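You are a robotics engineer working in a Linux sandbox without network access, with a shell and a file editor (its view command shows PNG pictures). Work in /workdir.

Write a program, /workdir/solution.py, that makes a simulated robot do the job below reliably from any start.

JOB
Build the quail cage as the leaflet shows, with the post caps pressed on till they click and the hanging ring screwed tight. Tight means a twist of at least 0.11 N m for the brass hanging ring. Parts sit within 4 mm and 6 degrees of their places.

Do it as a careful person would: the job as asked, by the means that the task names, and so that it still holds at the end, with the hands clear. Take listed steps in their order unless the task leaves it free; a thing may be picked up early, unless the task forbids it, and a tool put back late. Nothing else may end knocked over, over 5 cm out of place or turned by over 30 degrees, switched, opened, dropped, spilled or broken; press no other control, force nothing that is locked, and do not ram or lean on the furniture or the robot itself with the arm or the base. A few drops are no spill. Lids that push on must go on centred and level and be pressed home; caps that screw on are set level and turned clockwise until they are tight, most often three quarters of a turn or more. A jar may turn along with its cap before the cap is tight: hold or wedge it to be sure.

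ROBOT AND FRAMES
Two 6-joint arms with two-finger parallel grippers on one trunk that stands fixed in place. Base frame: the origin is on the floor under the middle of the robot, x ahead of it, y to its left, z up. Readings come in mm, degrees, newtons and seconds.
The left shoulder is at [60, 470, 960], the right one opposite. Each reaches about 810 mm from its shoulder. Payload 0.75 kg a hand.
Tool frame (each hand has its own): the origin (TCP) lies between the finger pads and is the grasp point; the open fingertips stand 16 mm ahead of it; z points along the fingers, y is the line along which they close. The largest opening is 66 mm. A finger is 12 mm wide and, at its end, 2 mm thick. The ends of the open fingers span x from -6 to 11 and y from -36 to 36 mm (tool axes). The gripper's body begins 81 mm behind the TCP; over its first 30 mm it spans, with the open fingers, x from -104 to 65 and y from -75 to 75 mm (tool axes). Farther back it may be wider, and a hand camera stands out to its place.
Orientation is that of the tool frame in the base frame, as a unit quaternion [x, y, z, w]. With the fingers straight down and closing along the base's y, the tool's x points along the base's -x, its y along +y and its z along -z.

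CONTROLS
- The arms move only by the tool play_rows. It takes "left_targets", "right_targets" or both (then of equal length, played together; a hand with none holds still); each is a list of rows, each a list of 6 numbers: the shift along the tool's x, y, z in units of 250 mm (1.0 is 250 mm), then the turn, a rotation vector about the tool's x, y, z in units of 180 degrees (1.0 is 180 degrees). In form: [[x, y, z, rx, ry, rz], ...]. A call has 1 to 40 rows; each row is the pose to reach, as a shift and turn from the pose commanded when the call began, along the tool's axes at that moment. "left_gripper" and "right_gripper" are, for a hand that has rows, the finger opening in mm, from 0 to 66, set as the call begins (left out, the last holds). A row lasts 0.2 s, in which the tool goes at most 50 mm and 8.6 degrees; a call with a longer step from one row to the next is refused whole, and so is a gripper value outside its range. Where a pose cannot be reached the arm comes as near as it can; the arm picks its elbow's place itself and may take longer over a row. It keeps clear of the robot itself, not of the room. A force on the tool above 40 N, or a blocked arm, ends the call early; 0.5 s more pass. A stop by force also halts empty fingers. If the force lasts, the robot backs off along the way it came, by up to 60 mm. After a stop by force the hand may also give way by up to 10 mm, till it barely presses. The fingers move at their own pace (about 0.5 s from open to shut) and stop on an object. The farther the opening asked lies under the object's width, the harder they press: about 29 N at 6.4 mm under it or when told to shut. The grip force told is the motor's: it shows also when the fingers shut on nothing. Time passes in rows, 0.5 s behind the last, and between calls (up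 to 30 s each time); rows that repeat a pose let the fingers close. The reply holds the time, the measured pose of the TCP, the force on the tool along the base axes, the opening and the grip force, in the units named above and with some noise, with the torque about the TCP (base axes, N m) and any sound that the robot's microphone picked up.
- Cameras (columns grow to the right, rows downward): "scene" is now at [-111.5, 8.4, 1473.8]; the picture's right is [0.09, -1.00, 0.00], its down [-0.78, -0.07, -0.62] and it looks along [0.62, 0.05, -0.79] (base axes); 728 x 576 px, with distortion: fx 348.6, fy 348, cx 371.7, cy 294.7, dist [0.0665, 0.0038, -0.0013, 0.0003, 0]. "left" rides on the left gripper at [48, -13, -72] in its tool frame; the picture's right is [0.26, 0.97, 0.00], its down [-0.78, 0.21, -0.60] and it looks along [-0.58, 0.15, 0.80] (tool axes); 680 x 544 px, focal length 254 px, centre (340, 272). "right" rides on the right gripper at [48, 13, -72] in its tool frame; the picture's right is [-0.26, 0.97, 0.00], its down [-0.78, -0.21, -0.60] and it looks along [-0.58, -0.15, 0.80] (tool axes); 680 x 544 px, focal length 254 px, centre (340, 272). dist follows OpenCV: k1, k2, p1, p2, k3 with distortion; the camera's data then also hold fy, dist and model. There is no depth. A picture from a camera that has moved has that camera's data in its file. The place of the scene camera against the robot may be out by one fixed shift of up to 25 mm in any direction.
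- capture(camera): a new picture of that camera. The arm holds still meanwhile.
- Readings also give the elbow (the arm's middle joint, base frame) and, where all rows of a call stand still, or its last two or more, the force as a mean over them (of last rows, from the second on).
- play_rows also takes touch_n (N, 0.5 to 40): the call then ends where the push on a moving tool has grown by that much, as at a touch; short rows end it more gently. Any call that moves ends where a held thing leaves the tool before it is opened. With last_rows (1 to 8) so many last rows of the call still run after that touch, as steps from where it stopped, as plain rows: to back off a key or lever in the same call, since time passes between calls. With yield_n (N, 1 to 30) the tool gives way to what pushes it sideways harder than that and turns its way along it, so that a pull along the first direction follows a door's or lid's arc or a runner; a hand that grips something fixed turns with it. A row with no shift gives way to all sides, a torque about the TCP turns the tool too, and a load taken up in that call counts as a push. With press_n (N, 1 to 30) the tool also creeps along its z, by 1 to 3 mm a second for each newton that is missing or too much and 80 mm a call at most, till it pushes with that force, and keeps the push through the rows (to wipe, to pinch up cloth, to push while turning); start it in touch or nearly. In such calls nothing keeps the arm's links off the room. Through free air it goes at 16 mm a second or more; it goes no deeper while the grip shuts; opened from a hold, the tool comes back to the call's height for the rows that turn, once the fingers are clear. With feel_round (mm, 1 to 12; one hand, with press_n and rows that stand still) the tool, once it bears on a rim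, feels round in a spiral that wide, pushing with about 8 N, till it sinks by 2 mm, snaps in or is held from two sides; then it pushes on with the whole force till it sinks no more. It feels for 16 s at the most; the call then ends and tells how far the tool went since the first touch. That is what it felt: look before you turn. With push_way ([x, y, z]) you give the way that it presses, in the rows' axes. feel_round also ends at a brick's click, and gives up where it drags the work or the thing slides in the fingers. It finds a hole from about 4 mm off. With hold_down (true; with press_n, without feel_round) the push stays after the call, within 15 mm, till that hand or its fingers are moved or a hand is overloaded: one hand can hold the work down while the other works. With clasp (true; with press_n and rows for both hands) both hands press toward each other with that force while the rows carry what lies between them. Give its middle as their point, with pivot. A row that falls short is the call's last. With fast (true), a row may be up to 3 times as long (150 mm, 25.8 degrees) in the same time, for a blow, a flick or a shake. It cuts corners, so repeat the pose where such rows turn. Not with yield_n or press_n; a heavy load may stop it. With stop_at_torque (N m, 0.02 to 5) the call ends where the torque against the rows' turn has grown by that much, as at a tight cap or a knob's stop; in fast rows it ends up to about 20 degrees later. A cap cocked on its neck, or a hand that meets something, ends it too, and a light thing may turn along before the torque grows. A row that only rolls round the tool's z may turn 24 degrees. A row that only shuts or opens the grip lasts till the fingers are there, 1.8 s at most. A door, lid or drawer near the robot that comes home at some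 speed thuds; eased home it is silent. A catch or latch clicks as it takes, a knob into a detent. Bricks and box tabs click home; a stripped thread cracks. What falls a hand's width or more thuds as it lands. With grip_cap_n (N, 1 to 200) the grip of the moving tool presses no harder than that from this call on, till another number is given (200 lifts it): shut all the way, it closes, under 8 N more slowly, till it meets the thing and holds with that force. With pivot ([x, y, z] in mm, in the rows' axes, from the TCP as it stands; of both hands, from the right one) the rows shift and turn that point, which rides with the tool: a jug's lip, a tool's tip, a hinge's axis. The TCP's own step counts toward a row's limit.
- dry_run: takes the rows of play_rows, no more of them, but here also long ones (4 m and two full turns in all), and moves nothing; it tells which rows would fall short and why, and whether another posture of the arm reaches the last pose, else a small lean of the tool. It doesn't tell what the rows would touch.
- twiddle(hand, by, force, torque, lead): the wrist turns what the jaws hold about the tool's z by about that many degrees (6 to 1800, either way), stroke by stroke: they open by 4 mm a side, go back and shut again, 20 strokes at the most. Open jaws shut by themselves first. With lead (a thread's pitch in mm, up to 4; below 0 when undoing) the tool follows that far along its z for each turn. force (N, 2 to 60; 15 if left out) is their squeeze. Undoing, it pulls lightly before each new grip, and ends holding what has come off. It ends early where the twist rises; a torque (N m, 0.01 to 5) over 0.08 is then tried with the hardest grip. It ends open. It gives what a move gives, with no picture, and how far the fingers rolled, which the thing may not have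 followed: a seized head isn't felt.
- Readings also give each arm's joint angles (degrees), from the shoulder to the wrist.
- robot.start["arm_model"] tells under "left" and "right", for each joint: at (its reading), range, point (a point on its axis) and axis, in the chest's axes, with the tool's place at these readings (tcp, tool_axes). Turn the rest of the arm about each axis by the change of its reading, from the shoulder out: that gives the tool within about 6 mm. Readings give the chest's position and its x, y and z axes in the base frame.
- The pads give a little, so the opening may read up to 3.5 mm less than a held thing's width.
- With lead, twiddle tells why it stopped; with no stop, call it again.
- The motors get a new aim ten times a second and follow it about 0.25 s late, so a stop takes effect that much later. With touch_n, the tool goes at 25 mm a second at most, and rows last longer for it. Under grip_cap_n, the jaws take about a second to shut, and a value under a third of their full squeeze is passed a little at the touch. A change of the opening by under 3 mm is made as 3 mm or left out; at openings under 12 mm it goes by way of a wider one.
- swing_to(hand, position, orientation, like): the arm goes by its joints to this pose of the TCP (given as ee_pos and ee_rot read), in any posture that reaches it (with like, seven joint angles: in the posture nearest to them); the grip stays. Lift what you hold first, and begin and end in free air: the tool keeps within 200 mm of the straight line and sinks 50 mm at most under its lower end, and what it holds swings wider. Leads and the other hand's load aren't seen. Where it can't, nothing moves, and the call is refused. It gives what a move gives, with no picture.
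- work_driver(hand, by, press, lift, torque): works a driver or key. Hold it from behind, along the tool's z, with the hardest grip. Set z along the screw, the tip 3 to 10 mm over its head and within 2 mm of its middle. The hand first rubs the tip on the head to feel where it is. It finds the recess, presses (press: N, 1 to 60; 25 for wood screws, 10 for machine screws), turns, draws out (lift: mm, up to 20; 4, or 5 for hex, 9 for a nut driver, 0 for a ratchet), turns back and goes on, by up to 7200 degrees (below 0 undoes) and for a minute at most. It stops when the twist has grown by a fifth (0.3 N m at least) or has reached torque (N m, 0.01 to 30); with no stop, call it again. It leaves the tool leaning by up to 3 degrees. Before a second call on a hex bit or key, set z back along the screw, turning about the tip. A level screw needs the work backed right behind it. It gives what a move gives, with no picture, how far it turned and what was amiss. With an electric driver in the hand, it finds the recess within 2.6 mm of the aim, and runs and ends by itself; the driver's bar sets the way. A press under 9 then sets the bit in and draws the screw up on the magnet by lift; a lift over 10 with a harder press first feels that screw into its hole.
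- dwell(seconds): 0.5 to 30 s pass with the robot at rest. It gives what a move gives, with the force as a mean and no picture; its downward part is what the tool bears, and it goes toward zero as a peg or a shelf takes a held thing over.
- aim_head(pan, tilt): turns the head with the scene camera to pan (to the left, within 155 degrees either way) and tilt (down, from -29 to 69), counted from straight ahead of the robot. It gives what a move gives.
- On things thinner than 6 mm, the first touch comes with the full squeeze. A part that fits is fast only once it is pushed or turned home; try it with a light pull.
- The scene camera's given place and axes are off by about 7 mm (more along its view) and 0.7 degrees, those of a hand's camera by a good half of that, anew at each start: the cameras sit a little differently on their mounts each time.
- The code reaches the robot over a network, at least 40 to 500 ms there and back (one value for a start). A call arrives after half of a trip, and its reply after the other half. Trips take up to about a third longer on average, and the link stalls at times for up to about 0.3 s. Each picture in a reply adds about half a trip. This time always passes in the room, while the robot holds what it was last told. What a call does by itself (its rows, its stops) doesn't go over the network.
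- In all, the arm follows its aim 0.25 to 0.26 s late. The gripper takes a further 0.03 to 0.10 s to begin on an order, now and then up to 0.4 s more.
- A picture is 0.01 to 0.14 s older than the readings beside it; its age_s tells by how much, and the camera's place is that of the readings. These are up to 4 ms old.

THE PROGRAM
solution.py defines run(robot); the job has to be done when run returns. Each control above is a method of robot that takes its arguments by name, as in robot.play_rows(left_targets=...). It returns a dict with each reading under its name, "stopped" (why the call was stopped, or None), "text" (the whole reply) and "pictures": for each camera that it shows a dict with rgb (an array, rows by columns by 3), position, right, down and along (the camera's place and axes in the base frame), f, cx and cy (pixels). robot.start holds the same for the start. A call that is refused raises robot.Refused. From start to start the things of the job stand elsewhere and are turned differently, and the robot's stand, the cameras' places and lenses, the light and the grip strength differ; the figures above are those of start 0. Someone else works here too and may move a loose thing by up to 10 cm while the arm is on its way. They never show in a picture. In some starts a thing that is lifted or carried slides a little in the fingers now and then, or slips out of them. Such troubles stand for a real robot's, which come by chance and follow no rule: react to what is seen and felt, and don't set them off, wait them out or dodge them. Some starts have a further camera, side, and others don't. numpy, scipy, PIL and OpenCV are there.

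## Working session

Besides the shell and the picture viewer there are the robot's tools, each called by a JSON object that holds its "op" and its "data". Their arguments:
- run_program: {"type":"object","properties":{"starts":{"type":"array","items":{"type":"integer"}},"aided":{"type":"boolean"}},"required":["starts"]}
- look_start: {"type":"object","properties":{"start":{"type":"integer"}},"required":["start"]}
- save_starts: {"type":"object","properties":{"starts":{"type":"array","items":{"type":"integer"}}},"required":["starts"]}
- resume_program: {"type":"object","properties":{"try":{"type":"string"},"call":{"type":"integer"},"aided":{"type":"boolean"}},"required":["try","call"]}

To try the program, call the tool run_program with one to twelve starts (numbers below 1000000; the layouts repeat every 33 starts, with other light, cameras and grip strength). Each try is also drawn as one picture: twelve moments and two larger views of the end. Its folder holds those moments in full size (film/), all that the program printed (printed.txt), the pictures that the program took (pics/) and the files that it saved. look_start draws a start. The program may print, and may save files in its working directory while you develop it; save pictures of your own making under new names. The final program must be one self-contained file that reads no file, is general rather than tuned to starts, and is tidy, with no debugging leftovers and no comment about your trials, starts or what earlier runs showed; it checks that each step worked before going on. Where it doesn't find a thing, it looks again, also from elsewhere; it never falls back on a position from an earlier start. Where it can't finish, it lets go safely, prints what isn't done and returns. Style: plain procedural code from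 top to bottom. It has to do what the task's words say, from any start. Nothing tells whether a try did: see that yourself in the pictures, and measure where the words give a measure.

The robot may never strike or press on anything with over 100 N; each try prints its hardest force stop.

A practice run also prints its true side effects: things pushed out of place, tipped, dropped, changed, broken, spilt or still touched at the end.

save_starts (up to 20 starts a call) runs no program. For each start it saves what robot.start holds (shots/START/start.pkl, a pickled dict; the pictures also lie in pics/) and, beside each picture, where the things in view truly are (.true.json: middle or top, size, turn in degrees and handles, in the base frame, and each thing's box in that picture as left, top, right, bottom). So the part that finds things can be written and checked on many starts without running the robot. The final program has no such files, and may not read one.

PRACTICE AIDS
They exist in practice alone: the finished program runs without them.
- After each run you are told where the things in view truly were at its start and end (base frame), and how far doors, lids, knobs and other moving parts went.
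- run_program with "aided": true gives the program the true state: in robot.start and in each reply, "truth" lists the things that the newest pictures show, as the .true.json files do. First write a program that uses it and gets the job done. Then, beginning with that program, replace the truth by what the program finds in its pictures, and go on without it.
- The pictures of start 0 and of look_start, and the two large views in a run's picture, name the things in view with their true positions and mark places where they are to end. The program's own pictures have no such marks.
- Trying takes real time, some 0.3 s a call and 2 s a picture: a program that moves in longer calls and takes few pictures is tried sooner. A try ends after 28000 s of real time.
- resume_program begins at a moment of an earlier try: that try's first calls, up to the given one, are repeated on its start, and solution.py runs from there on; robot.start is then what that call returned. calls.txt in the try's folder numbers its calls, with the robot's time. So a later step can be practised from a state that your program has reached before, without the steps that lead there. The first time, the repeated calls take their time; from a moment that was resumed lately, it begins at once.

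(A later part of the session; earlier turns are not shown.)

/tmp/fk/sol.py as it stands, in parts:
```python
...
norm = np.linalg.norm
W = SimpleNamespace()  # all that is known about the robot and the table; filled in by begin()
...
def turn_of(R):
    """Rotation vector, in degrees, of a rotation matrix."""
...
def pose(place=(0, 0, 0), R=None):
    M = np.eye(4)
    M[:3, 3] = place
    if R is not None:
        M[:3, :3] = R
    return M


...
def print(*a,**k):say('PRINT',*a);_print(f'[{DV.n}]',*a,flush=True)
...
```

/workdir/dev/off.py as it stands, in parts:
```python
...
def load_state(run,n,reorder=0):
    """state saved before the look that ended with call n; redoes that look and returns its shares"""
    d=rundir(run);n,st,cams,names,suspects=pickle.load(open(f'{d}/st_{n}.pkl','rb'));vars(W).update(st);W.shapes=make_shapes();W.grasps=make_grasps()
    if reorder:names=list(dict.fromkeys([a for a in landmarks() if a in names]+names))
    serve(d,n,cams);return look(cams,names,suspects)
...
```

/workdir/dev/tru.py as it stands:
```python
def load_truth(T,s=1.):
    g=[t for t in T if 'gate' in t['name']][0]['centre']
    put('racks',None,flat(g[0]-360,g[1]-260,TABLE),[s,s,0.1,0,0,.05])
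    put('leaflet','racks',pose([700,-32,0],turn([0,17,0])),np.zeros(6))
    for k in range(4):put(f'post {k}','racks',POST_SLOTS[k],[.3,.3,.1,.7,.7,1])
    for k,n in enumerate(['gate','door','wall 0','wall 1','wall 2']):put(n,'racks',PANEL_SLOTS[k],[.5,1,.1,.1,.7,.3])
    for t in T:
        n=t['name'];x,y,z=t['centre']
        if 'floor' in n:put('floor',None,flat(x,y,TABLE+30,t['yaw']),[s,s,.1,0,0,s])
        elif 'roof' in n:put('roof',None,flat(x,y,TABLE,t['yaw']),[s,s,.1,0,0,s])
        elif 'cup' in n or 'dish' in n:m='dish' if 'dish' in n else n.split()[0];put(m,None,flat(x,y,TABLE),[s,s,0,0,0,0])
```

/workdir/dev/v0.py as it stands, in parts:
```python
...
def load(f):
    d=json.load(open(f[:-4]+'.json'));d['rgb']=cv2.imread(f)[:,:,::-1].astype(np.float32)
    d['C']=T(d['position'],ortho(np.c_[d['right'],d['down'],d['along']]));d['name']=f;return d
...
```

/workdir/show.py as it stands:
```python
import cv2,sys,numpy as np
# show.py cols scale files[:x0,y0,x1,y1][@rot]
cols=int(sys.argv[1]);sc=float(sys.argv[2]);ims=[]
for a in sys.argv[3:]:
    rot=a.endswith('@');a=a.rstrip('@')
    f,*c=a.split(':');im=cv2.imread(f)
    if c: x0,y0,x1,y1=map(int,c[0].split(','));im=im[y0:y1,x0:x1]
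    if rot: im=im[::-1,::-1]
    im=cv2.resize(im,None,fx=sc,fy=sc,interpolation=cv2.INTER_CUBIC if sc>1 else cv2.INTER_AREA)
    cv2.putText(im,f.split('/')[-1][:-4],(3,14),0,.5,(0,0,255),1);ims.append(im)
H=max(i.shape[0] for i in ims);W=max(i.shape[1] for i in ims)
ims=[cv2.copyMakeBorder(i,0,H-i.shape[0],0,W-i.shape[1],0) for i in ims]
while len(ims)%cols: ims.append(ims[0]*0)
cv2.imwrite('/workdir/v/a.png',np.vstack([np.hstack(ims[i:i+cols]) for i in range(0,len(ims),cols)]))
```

View /workdir/v/a.png

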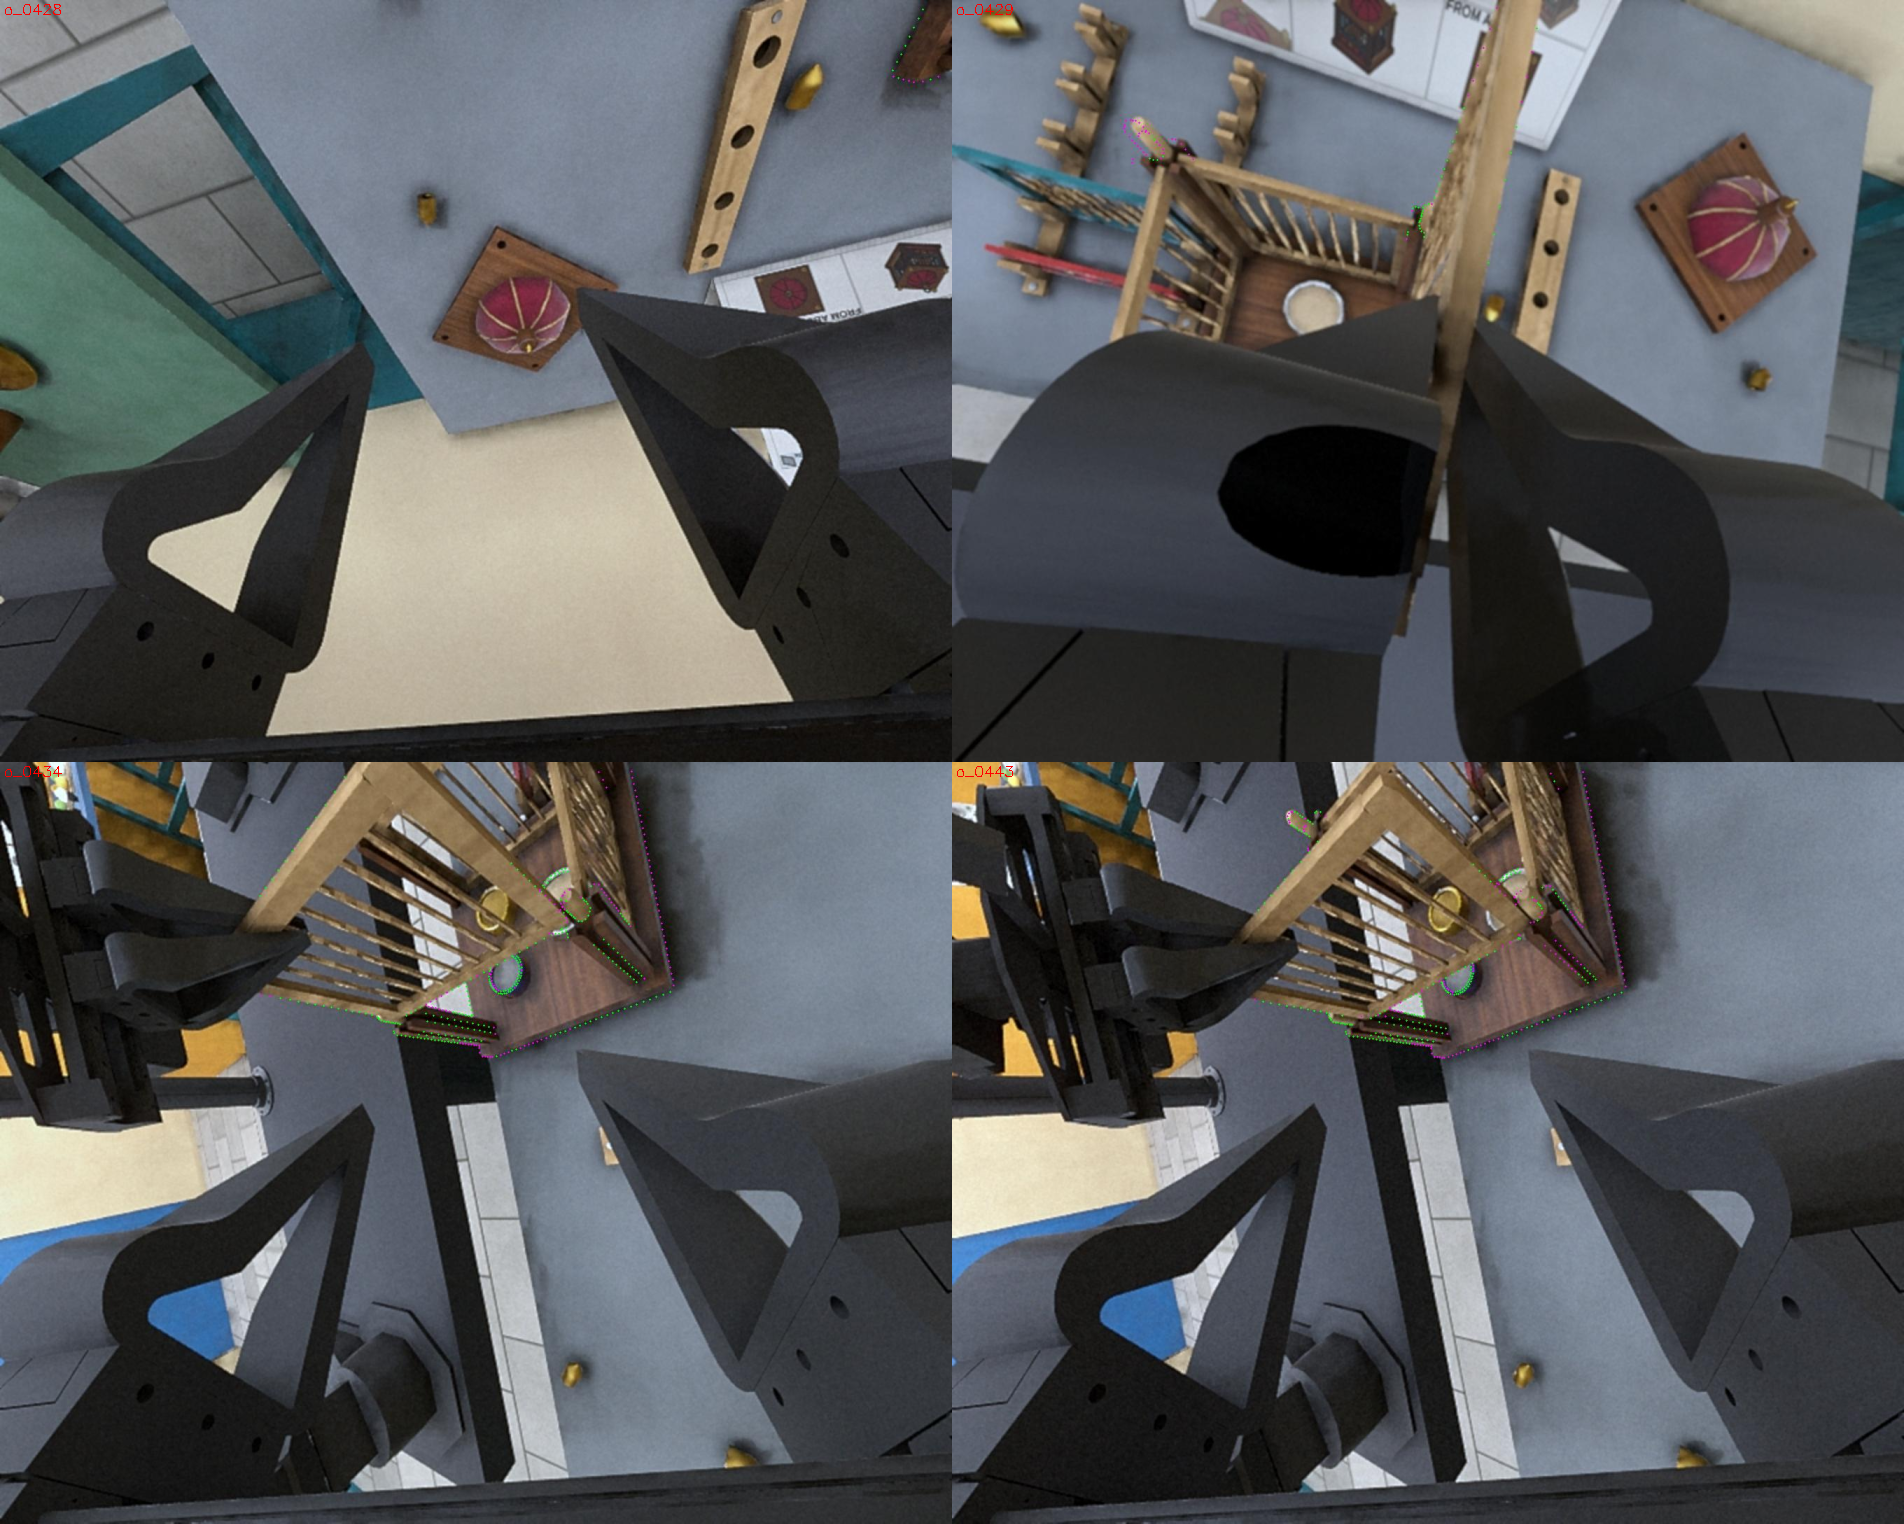

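```bash
cd /workdir; python3 dev/lg.py 023_start7 380 420 m | sed 's/dish=.*yellow=[0-9]* //' | cut -c1-210; grep -h "PRINT" runs/023_start7/log.txt | cut -c1-150
```

```text
380 l [390.9 8.4 955.3] err [1.4 0.6 1.9 -0.3 -0.2 -0.] F [0.8, -2.9, 5.3] c
381 l [390.9 8.4 935.3] err [1.1 0.6 1.5 -0.3 -0.2 0.2] F [0.6, -1.8, 4.8] c
382 l [390.9 8.4 915.3] err [1. 0.7 1.3 -0.3 -0.2 0.3] F [1.1, -1.6, 4.2] c
383 l [390.9 8.4 904.1] err [0.8 0.3 1.1 -0.3 -0.1 0.2] F [1.2, -1.7, 4.1] c
384 l [390.9 8.4 901.6] err [0.2 0.4 -1.6 0.3 -0.1 0.] F [-3.6, 7.7, 1.5] c
384 lowered to 12.9
384 go_on 12.9
385 fingers 19 18.6 0.1
386 l [368.4 8.3 938.9] err [-0.2 -0.1 -0.3 0.1 0. -0.1] F [2.6, -5.4, -4.4] c
387 anchor left [-0.01 0.18 0.06 -0.01 -0.03 0.]
389 rl p0=91 p1=63 p2=62 p3=71 f=44 w0=89 | F[ 2. -4.] wall 0[-1.5 0.9 1.3]t0/0.9
389 sits wall 0 True [1.7 2.1]
389 CK place_wall back
389 plan wall 2 ('left', 2.02, 'tilt', 20, 'w', 6, array([0., 0., 133.]), 'drop', 0)
389 plan wall 2 ('left', 2.1, 'tilt', 20, 'w', 6, array([0., 0., 133.]), 'drop', 0)
389 plan wall 2 ('left', 2.02, 'tilt', 20, 'w', 6, array([0., 0., 133.]), 'drop', 0)
392 l [648.5 359.3 905.6] err [-0.6 -1. 0.2 -0.1 -0.1 -0.] F [-23.5, 2.1, -2.9] 
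393 r [355.4 6.3 1092.7] err [0.2 -1.1 1.8 0.2 -0. -0.1] F [6.1, 5.4, 7.1] 
394 l w2=90 w 2:[-1.8 0.1 -0. -0. 0.3 -0.7] | wall 2[ 1. -5.8 0.4]t0/0.1
395 l [650. 351.5 884.1] err [3.4 -0.7 3.6 -0.3 -0.9 0.2] F [-3.0, 0.6, 2.3] 
396 l w2=74 | wall 2[ 0.2 -5.8 0.4]t0/0.1
397 l [649.6 349.5 878.5] err [-0.7 -0.1 -4.6 -0.2 0.5 0.2] F [-8.2, 1.4, 2.0] 
398 l [649.6 349.5 878.5] err [1.4 0.6 1.8 0.2 -0.1 0.2] F [20.6, -0.9, -2.3] 
399 l [651.1 344. 863.5] err [-0.5 -0.1 -0.2 0. 0.1 -0.1] F [2.1, 0.2, 4.1] 
400 fingers 0 3.5 32.9
401 STOPPED play_rows stopped in row 6 (left hand): the force on the tool passed its limit at 45 N (the readings are from after the stop); the commanded pose is now the measured one
401 PRINT Trying again: the left arm was stopped: stopped in row 6 (left hand): the force on the tool passed its limit at 45 N (the readings are from after the stop); the commanded pose is now the measured one
402 STOPPED play_rows stopped in row 5 (left hand): the force on the tool passed its limit at 48 N (the readings are from after the stop); the commanded pose is now the measured one
403 try slid wall 2 [0. -0. 0. 0. -0. 0.]
403 l w2=84 w 2:[-3. 3.8 -0.9 2.7 2.3 -1.3] | wall 2[ 2.3 -2.5 4.5]t2/5.0
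404 r [330. -470. 1080.] err [-0.4 -1.3 1.6 0.1 -0.1 0.] F [8.6, 1.2, 6.1] 
405 STOPPED play_rows stopped in row 5 (left hand): the force on the tool passed its limit at 58 N (the readings are from after the stop); the commanded pose is now the measured one
405 PRINT Trying again: the left arm was stopped: stopped in row 5 (left hand): the force on the tool passed its limit at 58 N (the readings are from after the stop); the commanded pose is now the measured one
406 l [649.2 361.8 904.2] err [-1.3 7.8 -9.8 0.9 0.9 0.4] F [-25.0, 5.4, -14.0] c
407 anchor left [0.03 0. 0.02 0. 0.06 -0.7]
407 GRIP ANEW wall 2
408 try slid wall 2 [-0. -0. 0. -0. 0. 0.]
408 l w2=48 w 2:[4.5 -2.8 1.6 0.5 -2.6 1.2] | wall 2[1.9 5.7 7. ]t14/5.3
409 STOPPED play_rows stopped in row 5 (left hand): the force on the tool passed its limit at 40 N (the readings are from after the stop); the commanded pose is now the measured one
410 try slid wall 2 [-0. 0. 0. 0. 0. 0.]
410 l w2=44 w 2:[-0.4 -1.6 -0.5 0.1 -0.1 -0.2] | wall 2[ 1.7 10.8 4.4]t22/2.1
411 STOPPED play_rows stopped in row 3 (left hand): the force on the tool passed its limit at 40 N (the readings are from after the stop); the commanded pose is now the measured one
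411 PRINT Trying again: the left arm was stopped: stopped in row 3 (left hand): the force on the tool passed its limit at 40 N (the readings are from after the stop); the commanded pose is now the measured one
412 l [645.1 392.3 925.3] err [-0.5 7.1 -20.2 1.6 1.2 -0.4] F [-28.6, 1.8, -26.7] c
413 anchor left [-0.01 -0.1 0.2 -0. -0.09 -0.9]
414 try slid wall 2 [0.4 2. -0.1 -1.1 0.4 2.1]
414 l w2=82 w 2:[5.8 -1. 0. -1.1 0.5 -2.2] | wall 2[ 6.6 15.4 4.6]t27/1.0
415 STOPPED play_rows stopped in row 4 (left hand): the force on the tool passed its limit at 40 N (the readings are from after the stop); the commanded pose is now the measured one
415 PRINT Trying again: the left arm was stopped: stopped in row 4 (left hand): the force on the tool passed its limit at 40 N (the readings are from after the stop); the commanded pose is now the measured one
416 l [644.2 403.1 930.6] err [-0.7 2. -23. 0.8 1.5 -0.4] F [-23.4, -0.4, -28.3] c
417 anchor left [-0. 0.1 -0.12 0. -0.03 -0.5]
417 GRIP ANEW wall 2
418 try slid wall 2 [0. 0. 0. 0. 0. 0.]
418 l w2=88 w 2:[2.7 -1.8 2.2 -2.1 -0.9 0.9] | wall 2[ 8.1 20.3 5.6]t30/0.5
419 STOPPED play_rows stopped in row 3 (left hand): the force on the tool passed its limit at 40 N (the readings are from after the stop); the commanded pose is now the measured one
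420 l w2=80 | wall 2[ 9.3 21.6 2.9]t33/1.1
[191 352s] PRINT Trying again: the yellow is not where it was
[401 676s] PRINT Trying again: the left arm was stopped: stopped in row 6 (left hand): the force on the tool passed its limit at 45 N (the readings ar
[405 684s] PRINT Trying again: the left arm was stopped: stopped in row 5 (left hand): the force on the tool passed its limit at 58 N (the readings ar
[411 692s] PRINT Trying again: the left arm was stopped: stopped in row 3 (left hand): the force on the tool passed its limit at 40 N (the readings ar
[415 696s] PRINT Trying again: the left arm was stopped: stopped in row 4 (left hand): the force on the tool passed its limit at 40 N (the readings ar
[421 703s] PRINT Trying again: the left arm was stopped: stopped in row 3 (left hand): the force on the tool passed its limit at 40 N (the readings ar
[425 708s] PRINT STOPPED AS the left arm was stopped: stopped in row 4 (left hand): the force on the tool passed its limit at 40 N (the readings are f
[435 724s] PRINT FINISHED
```

```bash
cd /workdir; python3 dev/lg.py 023_start2 240 330 p | sed 's/dish=.*yellow=[0-9]* //' | cut -c1-210; grep -h "PRINT" runs/023_start2/log.txt | cut -c1-150
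```

```text
241 try slid dish [-0.1 0.1 0.3 0.2 -0. -0.]
241 rl f=81 dish=67 | F[-4.3 2.2] dish[ 0.8 0.2 -0.8]t1/0.3
249 lowered to 4.5
252 anchor left [-0.01 0.23 -0.02 -0. 0.21 0.]
254 rl f=82 dish=74 f:[-3.6 4.3 -0. 0. -0. -0.3] dish:[-4. 4.1 0.7 0.2 -0.2 -0.3] | F[-3.9 2.4] dish[-1.4 0.8 0.7]t0/0.3
254 sits dish True [0.4 0.7]
254 CK place_cup blue
254 plan blue ('right', 2.19, 'tilt', 18, 'w', 42.0, array([0., 0., 14.]), 'drop', 9)
259 try slid blue [0.3 -0.3 0. -0. 0. 2.4]
259 r blue=64 | blue[-5.7 1.8 0.1]t0/0.0
261 try slid blue [1. 0.1 0. 0. 0.1 -4.]
261 r blue=64 | blue[-5.1 1.9 0.1]t0/0.2
265 fingers 0 40.6 32.7
267 try slid blue [-1.2 0.5 -0.6 0.5 1.9 0.]
267 r blue=53 blue:[-0.5 1.5 -0.7 0.7 1.7 -0.1] | blue[-5.3 2.6 -0.1]t0/2.0
268 STOPPED play_rows stopped in row 11 (right hand): the held thing left the tool; the commanded pose is now the measured one
268 PRINT Trying again: the right arm was stopped: stopped in row 11 (right hand): the held thing left the tool; the commanded pose is now the measured one
270 anchor right [0.01 0.25 0.02 0. -0. 0.]
272 r f=78 roof=78 p0=32 p1=38 p2=6 p3=29 gate=30 door=33 dish=68 ring=60 cap2=22
272 discover right scans cap72 cap67 cap73 cap65 cap59 blu81
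274 l w1=95 w2=72 yellow=69 cap0=84
274 discover left scans
277 r roof=36 p0=89 cap1=79 cap2=77 cap3=90
277 discover right blue[326. -195. 754.] scans blu46
277 plan blue ('right', 4.16, 'tilt', 48, 'w', 42.0, array([0., 0., 24.]), 'drop', 9)
282 try slid blue [-0. -0. 0. 0. 0. 0.]
282 try slid blue [-11.7 6.8 0. 0. 0. -11.]
282 r blue=22
282 discover right scans blu54
282 PRINT Trying again: the blue is not where it was
284 r f=59 roof=90 p0=69 p1=83 dish=34 cap2=57 cap3=96
284 discover right scans blu85
286 r roof=39 p1=96 p2=95 p3=86 cap3=58
286 discover right scans
289 l door=39 w0=77 yellow=85 cap0=100
289 discover left scans
292 r f=53 roof=94 p0=55 p1=58 p2=62 p3=54 w2=60 cap1=87 cap2=44 cap3=0
292 discover right scans blu75
294 l w0=100 w1=82 w2=87 cap0=74
294 discover left scans
296 l f=36 gate=13 yellow=61 ring=86 cap0=75
296 discover left scans
299 r cap1=63 cap3=69
299 discover right scans
301 l f=53 roof=85 p0=74 p1=98 p2=65 p3=72 w0=71 w1=87 w2=88 yellow=58 cap0=58
301 discover left scans
303 l f=57 roof=88 p0=95 p1=83 p2=85 p3=93 gate=56 door=33 w0=88 w1=79 w2=88 dish=86 ring=80 cap1=75 cap2=67 cap3=95
303 discover left scans blu53
305 r f=44 roof=26 p2=52 p3=24 gate=24 door=0 w0=20 w1=44 w2=46 dish=67 ring=19
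305 discover right scans
307 l f=19 door=61 w0=87 w1=72 w2=92 yellow=63 cap0=98
307 discover left scans
309 r f=78 roof=81 p0=91 p1=96 cap1=73 cap2=67 cap3=81
309 discover right scans blu68
309 PRINT Trying again: not found: blue
311 r f=69 roof=42 p0=31 p1=56 p2=70 p3=52 gate=50 dish=68 ring=51 cap1=38 cap2=34
311 discover right scans blu73
313 l f=87 roof=87 p0=45 p1=54 p2=43 p3=76 gate=54 door=74 w0=85 w1=70 dish=86 ring=65
313 discover left blue[321. -168. 754.] scans blu87
313 plan blue None
313 plan blue None
313 PRINT Trying again: no grasp brings the blue to its place
313 plan blue None
313 plan blue None
313 PRINT Trying again: no grasp brings the blue to its place
313 plan blue None
313 plan blue None
313 PRINT STOPPED AS no grasp brings the blue to its place
313 Traceback (most recent call last):
315 PRINT FINISHED
315 CK end
[268 475s] PRINT Trying again: the right arm was stopped: stopped in row 11 (right hand): the held thing left the tool; the commanded pose is now the 
[282 510s] PRINT Trying again: the blue is not where it was
[309 569s] PRINT Trying again: not found: blue
[313 576s] PRINT Trying again: no grasp brings the blue to its place
[313 576s] PRINT Trying again: no grasp brings the blue to its place
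[313 576s] PRINT STOPPED AS no grasp brings the blue to its place
[315 586s] PRINT FINISHED
```

```bash
cd /workdir; python3 show.py 3 0.5 runs/023_start7/o_0396.jpg runs/023_start7/o_0403.jpg runs/023_start7/o_0414.jpg runs/023_start2/o_0267.jpg runs/023_start2/o_0282.jpg runs/023_start2/o_0313.jpg; python3 dev/lg.py 023_start2 257 270 m | cut -c1-200; python3 dev/lg.py 023_start7 362 380 m | sed 's/dish=.*yellow=[0-9]* //' | cut -c1-200; tail -5 runs/023_start2/printed.txt | cut -c1-600
```

```text
258 l [400.3 188.8 922.] err [-1.4 1.5 2.4 -0.4 0.1 -0.6] F [14.0, -6.7, -2.9] 
259 try slid blue [0.3 -0.3 0. -0. 0. 2.4]
259 r blue=64 | blue[-5.7 1.8 0.1]t0/0.0
260 r [280.3 -169.7 777.4] err [0.2 0.7 -0.9 0. -0.1 0.1] F [-0.2, -1.3, 3.8] 
261 try slid blue [1. 0.1 0. 0. 0.1 -4.]
261 r blue=64 | blue[-5.1 1.9 0.1]t0/0.2
262 r [279.5 -168.7 771.7] err [0.3 1.3 0.4 -0.2 0. -0.] F [-5.9, -6.1, 2.6] 
263 r [275.1 -166.2 756.5] err [0.4 -0.8 1.1 -0.1 -0. -0.2] F [2.2, 1.2, 4.2] 
264 r [275.1 -166.2 756.5] err [-0.3 0. 0. 0.2 0.1 0.4] F [-5.5, -6.0, 4.0] 
265 fingers 0 40.6 32.7
266 r [275.2 -165.6 791.2] err [0.5 0.8 0.6 -0.1 0.1 0.1] F [0.1, 0.1, -7.8] c
267 try slid blue [-1.2 0.5 -0.6 0.5 1.9 0.]
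267 r blue=53 blue:[-0.5 1.5 -0.7 0.7 1.7 -0.1] | blue[-5.3 2.6 -0.1]t0/2.0
268 STOPPED play_rows stopped in row 11 (right hand): the held thing left the tool; the commanded pose is now the measured one
268 PRINT Trying again: the right arm was stopped: stopped in row 11 (right hand): the held thing left the tool; the commanded pose is now the measured one
269 fingers 14.0 14.0 0.1
270 anchor right [0.01 0.25 0.02 0. -0. 0.]
362 l [394. 8. 1064.6] err [2.3 -2.8 0.1 -0.2 -0.6 -0.5] F [-2.0, 2.5, 1.6] 
364 rl blue=59 yellow=86 p0=86 p2=68 p3=66 f=24 w0=92 w 0:[1.7 -0.8 -2.4 -0.1 -0.2 0.1] | F[ 1.5 -4. ] wall 0[ 1.5 1.5 -1.9]t1/0.8
365 l [393.1 9. 1033.9] err [0.2 -0. 0.1 0. -0.2 -0.2] F [11.0, -21.9, 4.8] 
367 rl blue=69 yellow=87 p0=68 p2=70 p3=70 f=23 w0=94 | F[ 1.4 -3.7] wall 0[ 2.3 1.4 -1.5]t0/0.5
368 l [392.5 9.2 1032.1] err [-0.5 0.9 0.3 -0. -0.2 -0.1] F [10.4, -21.5, 5.4] 
369 l [392.5 9.2 1032.1] err [-0.2 0.3 0.8 -0.2 -0.1 -0.1] F [-6.8, 14.4, -5.8] 
370 l [392.5 9.2 1028.6] err [0.1 -0.8 -0.3 -0.2 -0.1 -0.2] F [1.2, -4.2, 5.7] 
371 l [392.5 9.2 1025.1] err [-0.2 -0.8 2.2 -0.2 -0. 0.1] F [9.2, -17.8, 5.1] c
372 l [392.5 9.2 1021.6] err [0.6 -0.3 2.4 -0.1 -0.1 -0.] F [9.0, -19.5, 4.5] c
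373 l [392.5 9.2 1018.1] err [0.4 -0. 1.1 -0. -0.1 -0.] F [9.7, -20.0, 5.0] c
374 l [392.5 9.2 1015.6] err [0.5 -0.3 1.9 -0.1 -0.2 0.] F [10.1, -19.6, 4.7] c
375 l [392.5 9.2 1013.1] err [0.6 -0.3 1.6 -0.1 -0.2 -0.] F [9.2, -19.3, 4.0] c
375 lowered to 127.6
377 rl blue=71 yellow=95 p0=76 p2=44 p3=75 f=37 w0=90 w 0:[0.1 -1.6 0.5 -0.2 -0.1 -0.2] | F[ 1.3 -3.7] wall 0[ 2.4 1.1 -1.4]t0/0.4
378 l [390.9 8.4 995.3] err [0.9 0.2 1.5 -0.3 -0.3 0.] F [6.2, -12.7, 1.1] c
379 l [390.9 8.4 975.3] err [1.2 -0.2 2.7 -0.3 -0.5 0.] F [0.9, -1.7, 5.6] c
380 l [390.9 8.4 955.3] err [1.4 0.6 1.9 -0.3 -0.2 -0.] F [0.8, -2.9, 5.3] c
[309] Trying again: not found: blue
[313] Trying again: no grasp brings the blue to its place
[313] Trying again: no grasp brings the blue to its place
[313] STOPPED AS no grasp brings the blue to its place
[315] FINISHED
```

View /workdir/v/a.png

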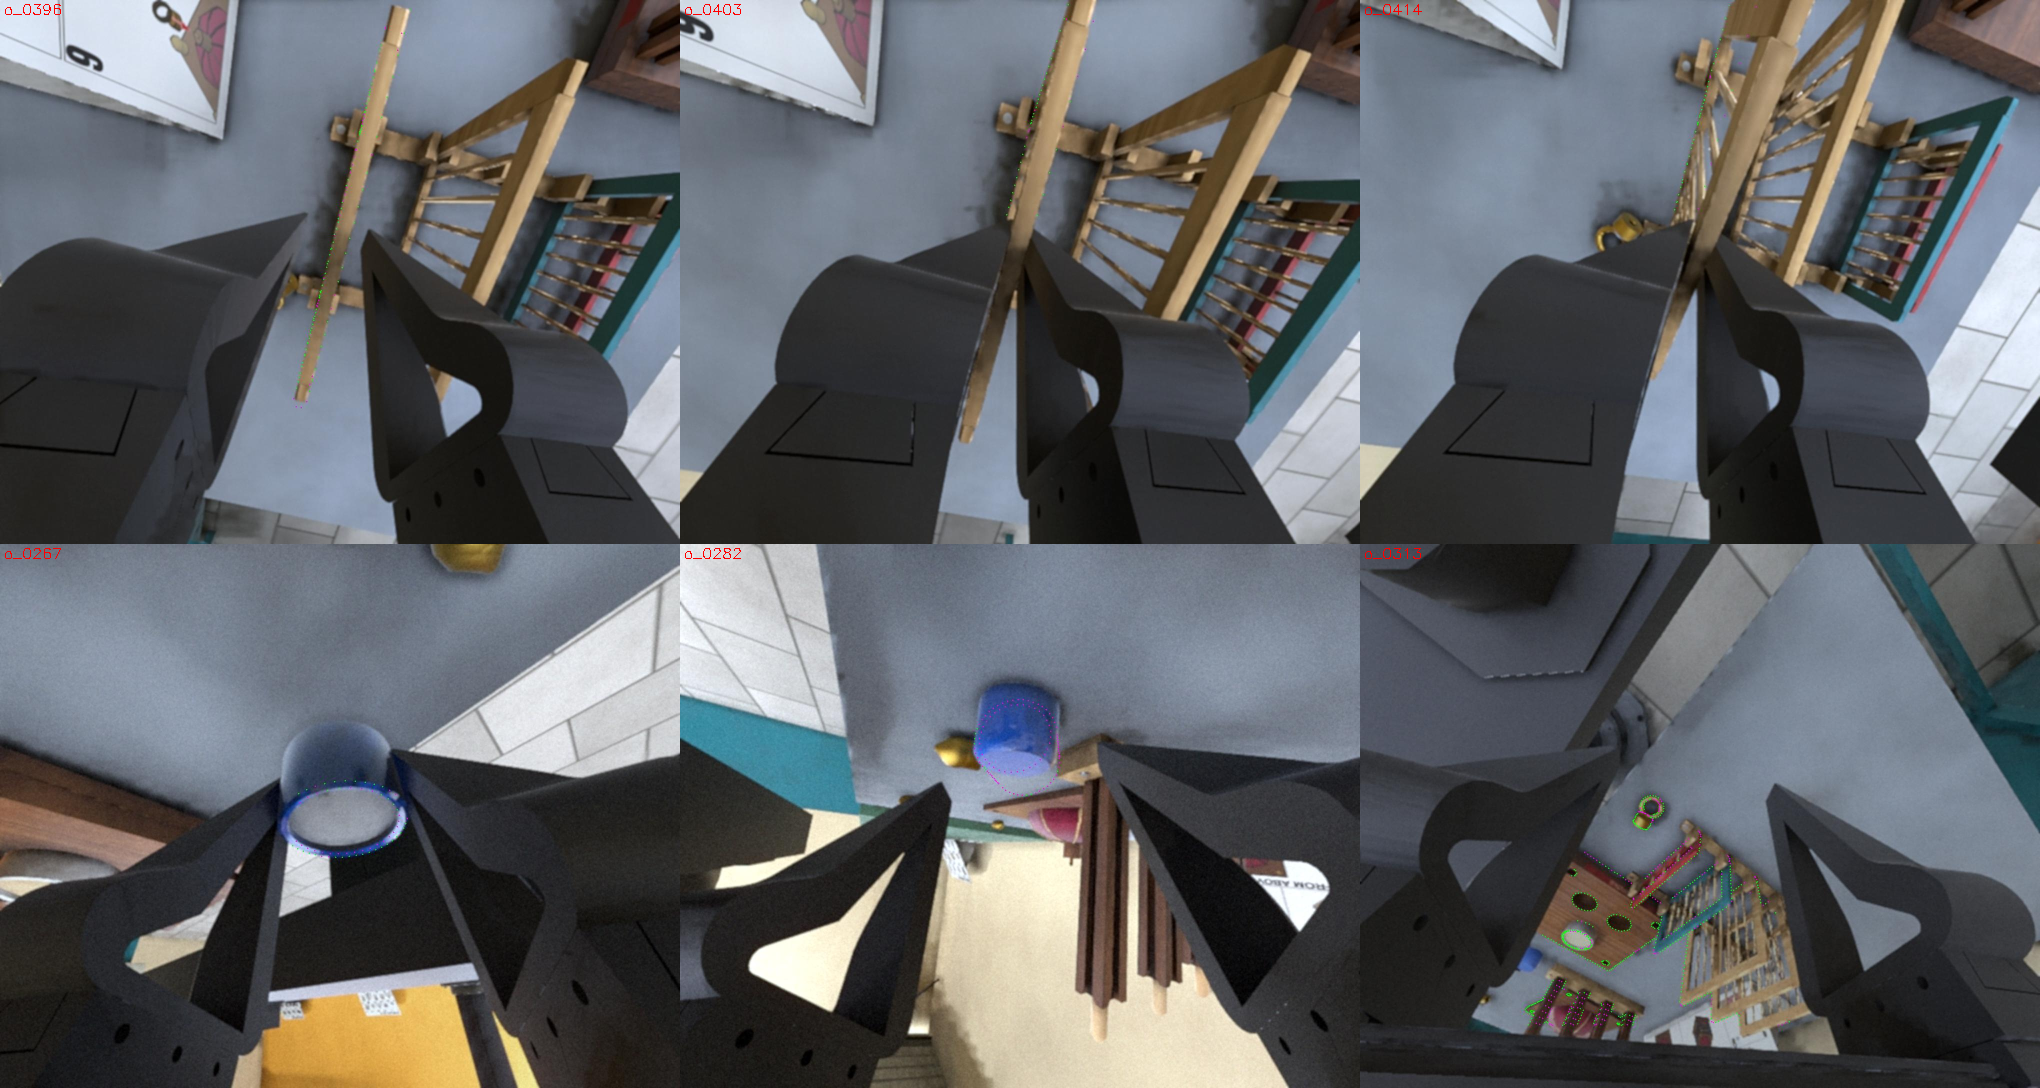

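```bash
cd /workdir; cat dev/off.py; cat > /tmp/a.py <<'E'
exec(open('dev/off.py').read())
import glob
L=pickle.load(open('runs/023_start7/log.pkl','rb'))
for r in L:
    if 391<=r[0]<=416: print(r[0],r[1],r[3].round(1),r[9])
load_state('023_start7',403)
g=W.arm['left'].grasp;print(turn_of(g.taken[:3,:3]@g.pose[:3,:3].T))
rows=[]
for f in glob.glob('runs/02[23]_*/log.pkl'):
    for r in pickle.load(open(f,'rb')):
        if r[6]: rows.append((r[3][2],r[3][4],norm(r[9])))
rows=np.array(rows)
for a in (20,40,60,100,120,130,140,145,150,155,160,165):
    m=(rows[:,0]>=a)&(rows[:,0]<a+(20 if a<120 and a!=60 else 40 if a==60 else 10 if a<140 else 5))
    if m.any():print(a,m.sum(),np.percentile(rows[m,2],[50,90,99,100]).round(1))
E
python3 /tmp/a.py
```

```text
# offline helpers on top of the real core
import sys,glob,json,pickle,os,time
os.environ['OMP_NUM_THREADS']='1'
for f in sorted(glob.glob('/workdir/src/*.py')): exec(compile(open(f).read(),f,'exec'))
np.set_printoptions(precision=2,suppress=True,linewidth=200)
def loadpic(f):
    d=json.load(open(f[:-4]+'.json'));d['rgb']=cv2.imread(f)[:,:,::-1].copy();return d
def truth(st):
    T={}
    for f in sorted(glob.glob(f'/workdir/shots/{st}/pics/*.true.json')):
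        for t in json.load(open(f))['things']:T[t['name'],tuple(t['centre'])]=t
    return list(T.values())
def overlay(pic,names=None,sc=1):
    im=cv2.resize(np.clip(pic.rgb,0,255).astype(np.uint8)[:,:,::-1],None,fx=sc,fy=sc,interpolation=cv2.INTER_CUBIC);C=where(pic.eye);w=solids();b=arm_balls_seen(pic.camera)
    for n in names or [n for n in W.bodies if known(n)]:
        v=visible_edges(pic,C,n,where(n),w,b)
        if not len(v.u):continue
        o,c=edge_offsets(pic,v,1.)
        for p,ok in zip(v.u,(c>0)&(abs(o)<1)):cv2.circle(im,tuple(int(a) for a in np.rint((p+.5)*sc-.5)),1 if sc>1 else 0,(0,255,0) if ok else (255,0,255),-1)
    cs=cv2.findContours(cv2.resize(pic.hidden.astype(np.uint8),None,fx=sc,fy=sc),cv2.RETR_LIST,cv2.CHAIN_APPROX_NONE)[0];cv2.drawContours(im,cs,-1,(0,255,255),1)
    return im
def sheet(ims,cols,f='/workdir/v/a.png'):
    H=max(i.shape[0] for i in ims);Wd=max(i.shape[1] for i in ims);ims=[cv2.copyMakeBorder(i,0,H-i.shape[0],0,Wd-i.shape[1],0) for i in ims]
    while len(ims)%cols:ims.append(ims[0]*0)
    cv2.imwrite(f,np.vstack([np.hstack(ims[i:i+cols]) for i in range(0,len(ims),cols)]))
def rectify(pic,C,o,ax,ay,xr,yr,sc=6,grid=10):
    xs=np.arange(xr[0],xr[1],1/sc);ys=np.arange(yr[1],yr[0],-1/sc);X,Y=np.meshgrid(xs,ys)
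    u=project(pic,C,np.array(o)+X[...,None]*np.array(ax)+Y[...,None]*np.array(ay)).astype(np.float32)
    im=np.clip(cv2.remap(pic.rgb,u,None,cv2.INTER_CUBIC)*1.25,0,255).astype(np.uint8)[:,:,::-1].copy();g=im.copy()
    for x in range(-(-xr[0]//grid)*grid,xr[1],grid):k=int(round((x-xr[0])*sc));cv2.line(g,(k,0),(k,9999),(0,255,0),1);cv2.putText(im,str(x),(k+1,10),0,.35,(0,255,255));cv2.putText(g,str(x),(k+1,10),0,.35,(0,255,255))
    for y in range(-(-yr[0]//grid)*grid,yr[1],grid):k=int(round((yr[1]-y)*sc));cv2.line(g,(0,k),(9999,k),(0,255,0),1);cv2.putText(im,str(y),(0,k-1),0,.35,(0,255,255));cv2.putText(g,str(y),(0,k-1),0,.35,(0,255,255))
    return cv2.addWeighted(im,.7,g,.3,0)
def from_truth(st):
    begin(SimpleNamespace(start=pickle.load(open(f'/workdir/shots/{st}/start.pkl','rb'))));T=truth(st);load_truth(T,.3);return T
def feed(f,opening=66):
    h=f.split('_')[-1][:-4];d=loadpic(f);q=backward(h,camera_pose(d)@inv(W.arm[h].mount));note_joints(h,q);W.arm[h].opening=opening
    o=OTHER[h];W.arm[o].q=np.array([-30,-30,100,0,90,0.])
    return develop(h,d)
exec(open('/workdir/dev/tru.py').read())
def rundir(run):return glob.glob(f'/workdir/runs/{run}')[0] if glob.glob(f'/workdir/runs/{run}') else glob.glob(f'/workdir/runs/{run}*')[0]
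def picfiles(d):
    caps=[int(l.split()[0]) for l in open(d+'/calls.txt') if 'capture' in l];fs=[f for f in sorted(glob.glob(d+'/pics/*.png'),key=lambda f:int(f.split('/')[-1].split('_')[0])) if '/000_' not in f]
    return dict(zip(caps[::-1],fs[::-1]))
def serve(d,n,cams):
    F=picfiles(d);P={c:loadpic(F[n-len(cams)+1+i]) for i,c in enumerate(cams)}
    W.robot=SimpleNamespace(capture=lambda camera:dict(pictures=P))
def load_ck(run,n=None):
    d=rundir(run);n=n or max(int(f.split('_')[-1][:-4]) for f in glob.glob(d+'/ck_*.pkl'))
    vars(W).update(pickle.load(open(f'{d}/ck_{n}.pkl','rb'))[1]);W.shapes=make_shapes();W.grasps=make_grasps();W.pics=[]
def load_state(run,n,reorder=0):
    """state saved before the look that ended with call n; redoes that look and returns its shares"""
    d=rundir(run);n,st,cams,names,suspects=pickle.load(open(f'{d}/st_{n}.pkl','rb'));vars(W).update(st);W.shapes=make_shapes();W.grasps=make_grasps()
    if reorder:names=list(dict.fromkeys([a for a in landmarks() if a in names]+names))
    serve(d,n,cams);return look(cams,names,suspects)
def looks(run):return sorted(int(f.split('_')[-1][:-4]) for f in glob.glob(rundir(run)+'/st_*.pkl'))
def crop(pic,name,R=45,size=300,over=True):
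    C=where(pic.eye);m=middle_ball(name,where(name))[0,:3];u0=project(pic,C,m);r=pic.f*R/max((m-C[:3,3])@C[:3,2],30);sc=size/2/r
    im=cv2.warpAffine(np.clip(pic.rgb,0,255).astype(np.uint8)[:,:,::-1].copy(),np.array([[sc,0,size/2-sc*u0[0]],[0,sc,size/2-sc*u0[1]]]),(size,size),flags=cv2.INTER_CUBIC)
    v=visible_edges(pic,C,name,where(name),solids(),arm_balls_seen(pic.camera))
    if len(v.u) and over:
        o,c=edge_offsets(pic,v,1.)
        for u,ok in zip(v.u,(c>0)&(abs(o)<1)):cv2.circle(im,tuple(((u-u0)*sc+size/2).astype(int).tolist()),1,(0,255,0) if ok else (255,0,255),-1)
    return im
def load_fk(L,n=None):
    d=f'/tmp/fk/{L}';n=n or max(int(f.split('_')[-1][:-4]) for f in glob.glob(d+'/ck_*.pkl'))
    vars(W).update(pickle.load(open(f'{d}/ck_{n}.pkl','rb'))[1]);W.shapes=make_shapes();W.grasps=make_grasps();W.pics=[]
392 left [ 4.  50.9 41.1 19.6 82.  91.7] [-23.5, 2.1, -2.9]
393 right [ 47.4  25.4  56.   33.8  77.1 130.8] [6.1, 5.4, 7.1]
395 left [ 4.6 53.  40.4 20.2 80.  91.4] [-3.0, 0.6, 2.3]
397 left [ 4.8 53.2 42.5 20.2 78.5 91.2] [-8.2, 1.4, 2.0]
398 left [ 4.9 53.  41.6 19.7 79.  91.5] [20.6, -0.9, -2.3]
399 left [ 5.4 54.1 42.8 20.  77.  90.9] [2.1, 0.2, 4.1]
404 right [ -0.1 -27.7 114.2   1.   78.4  -2.9] [8.6, 1.2, 6.1]
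406 left [ 3.5 55.3 34.2 18.2 87.8 95.2] [-25.0, 5.4, -14.0]
412 left [-0.4 55.8 31.8 21.2 92.3 92.8] [-28.6, 1.8, -26.7]
416 left [-0.8 58.6 25.7 20.7 97.1 92.1] [-23.4, -0.4, -28.3]
[-6.  0. -0.]
20 52 [21.8 27.  30.6 30.7]
40 1557 [17.3 23.7 27.5 30.4]
60 3429 [10.8 17.1 21.1 31. ]
100 1360 [ 9.  14.4 30.  34.1]
120 318 [ 6.9 11.5 24.4 25.7]
130 105 [ 7.9 12.1 26.5 27.3]
140 28 [ 8.4 11.5 11.7 11.7]
145 10 [6.3 8.8 9.  9.1]
150 8 [ 8.6 11.1 12.5 12.7]
155 2 [6.4 6.9 7.  7. ]
```

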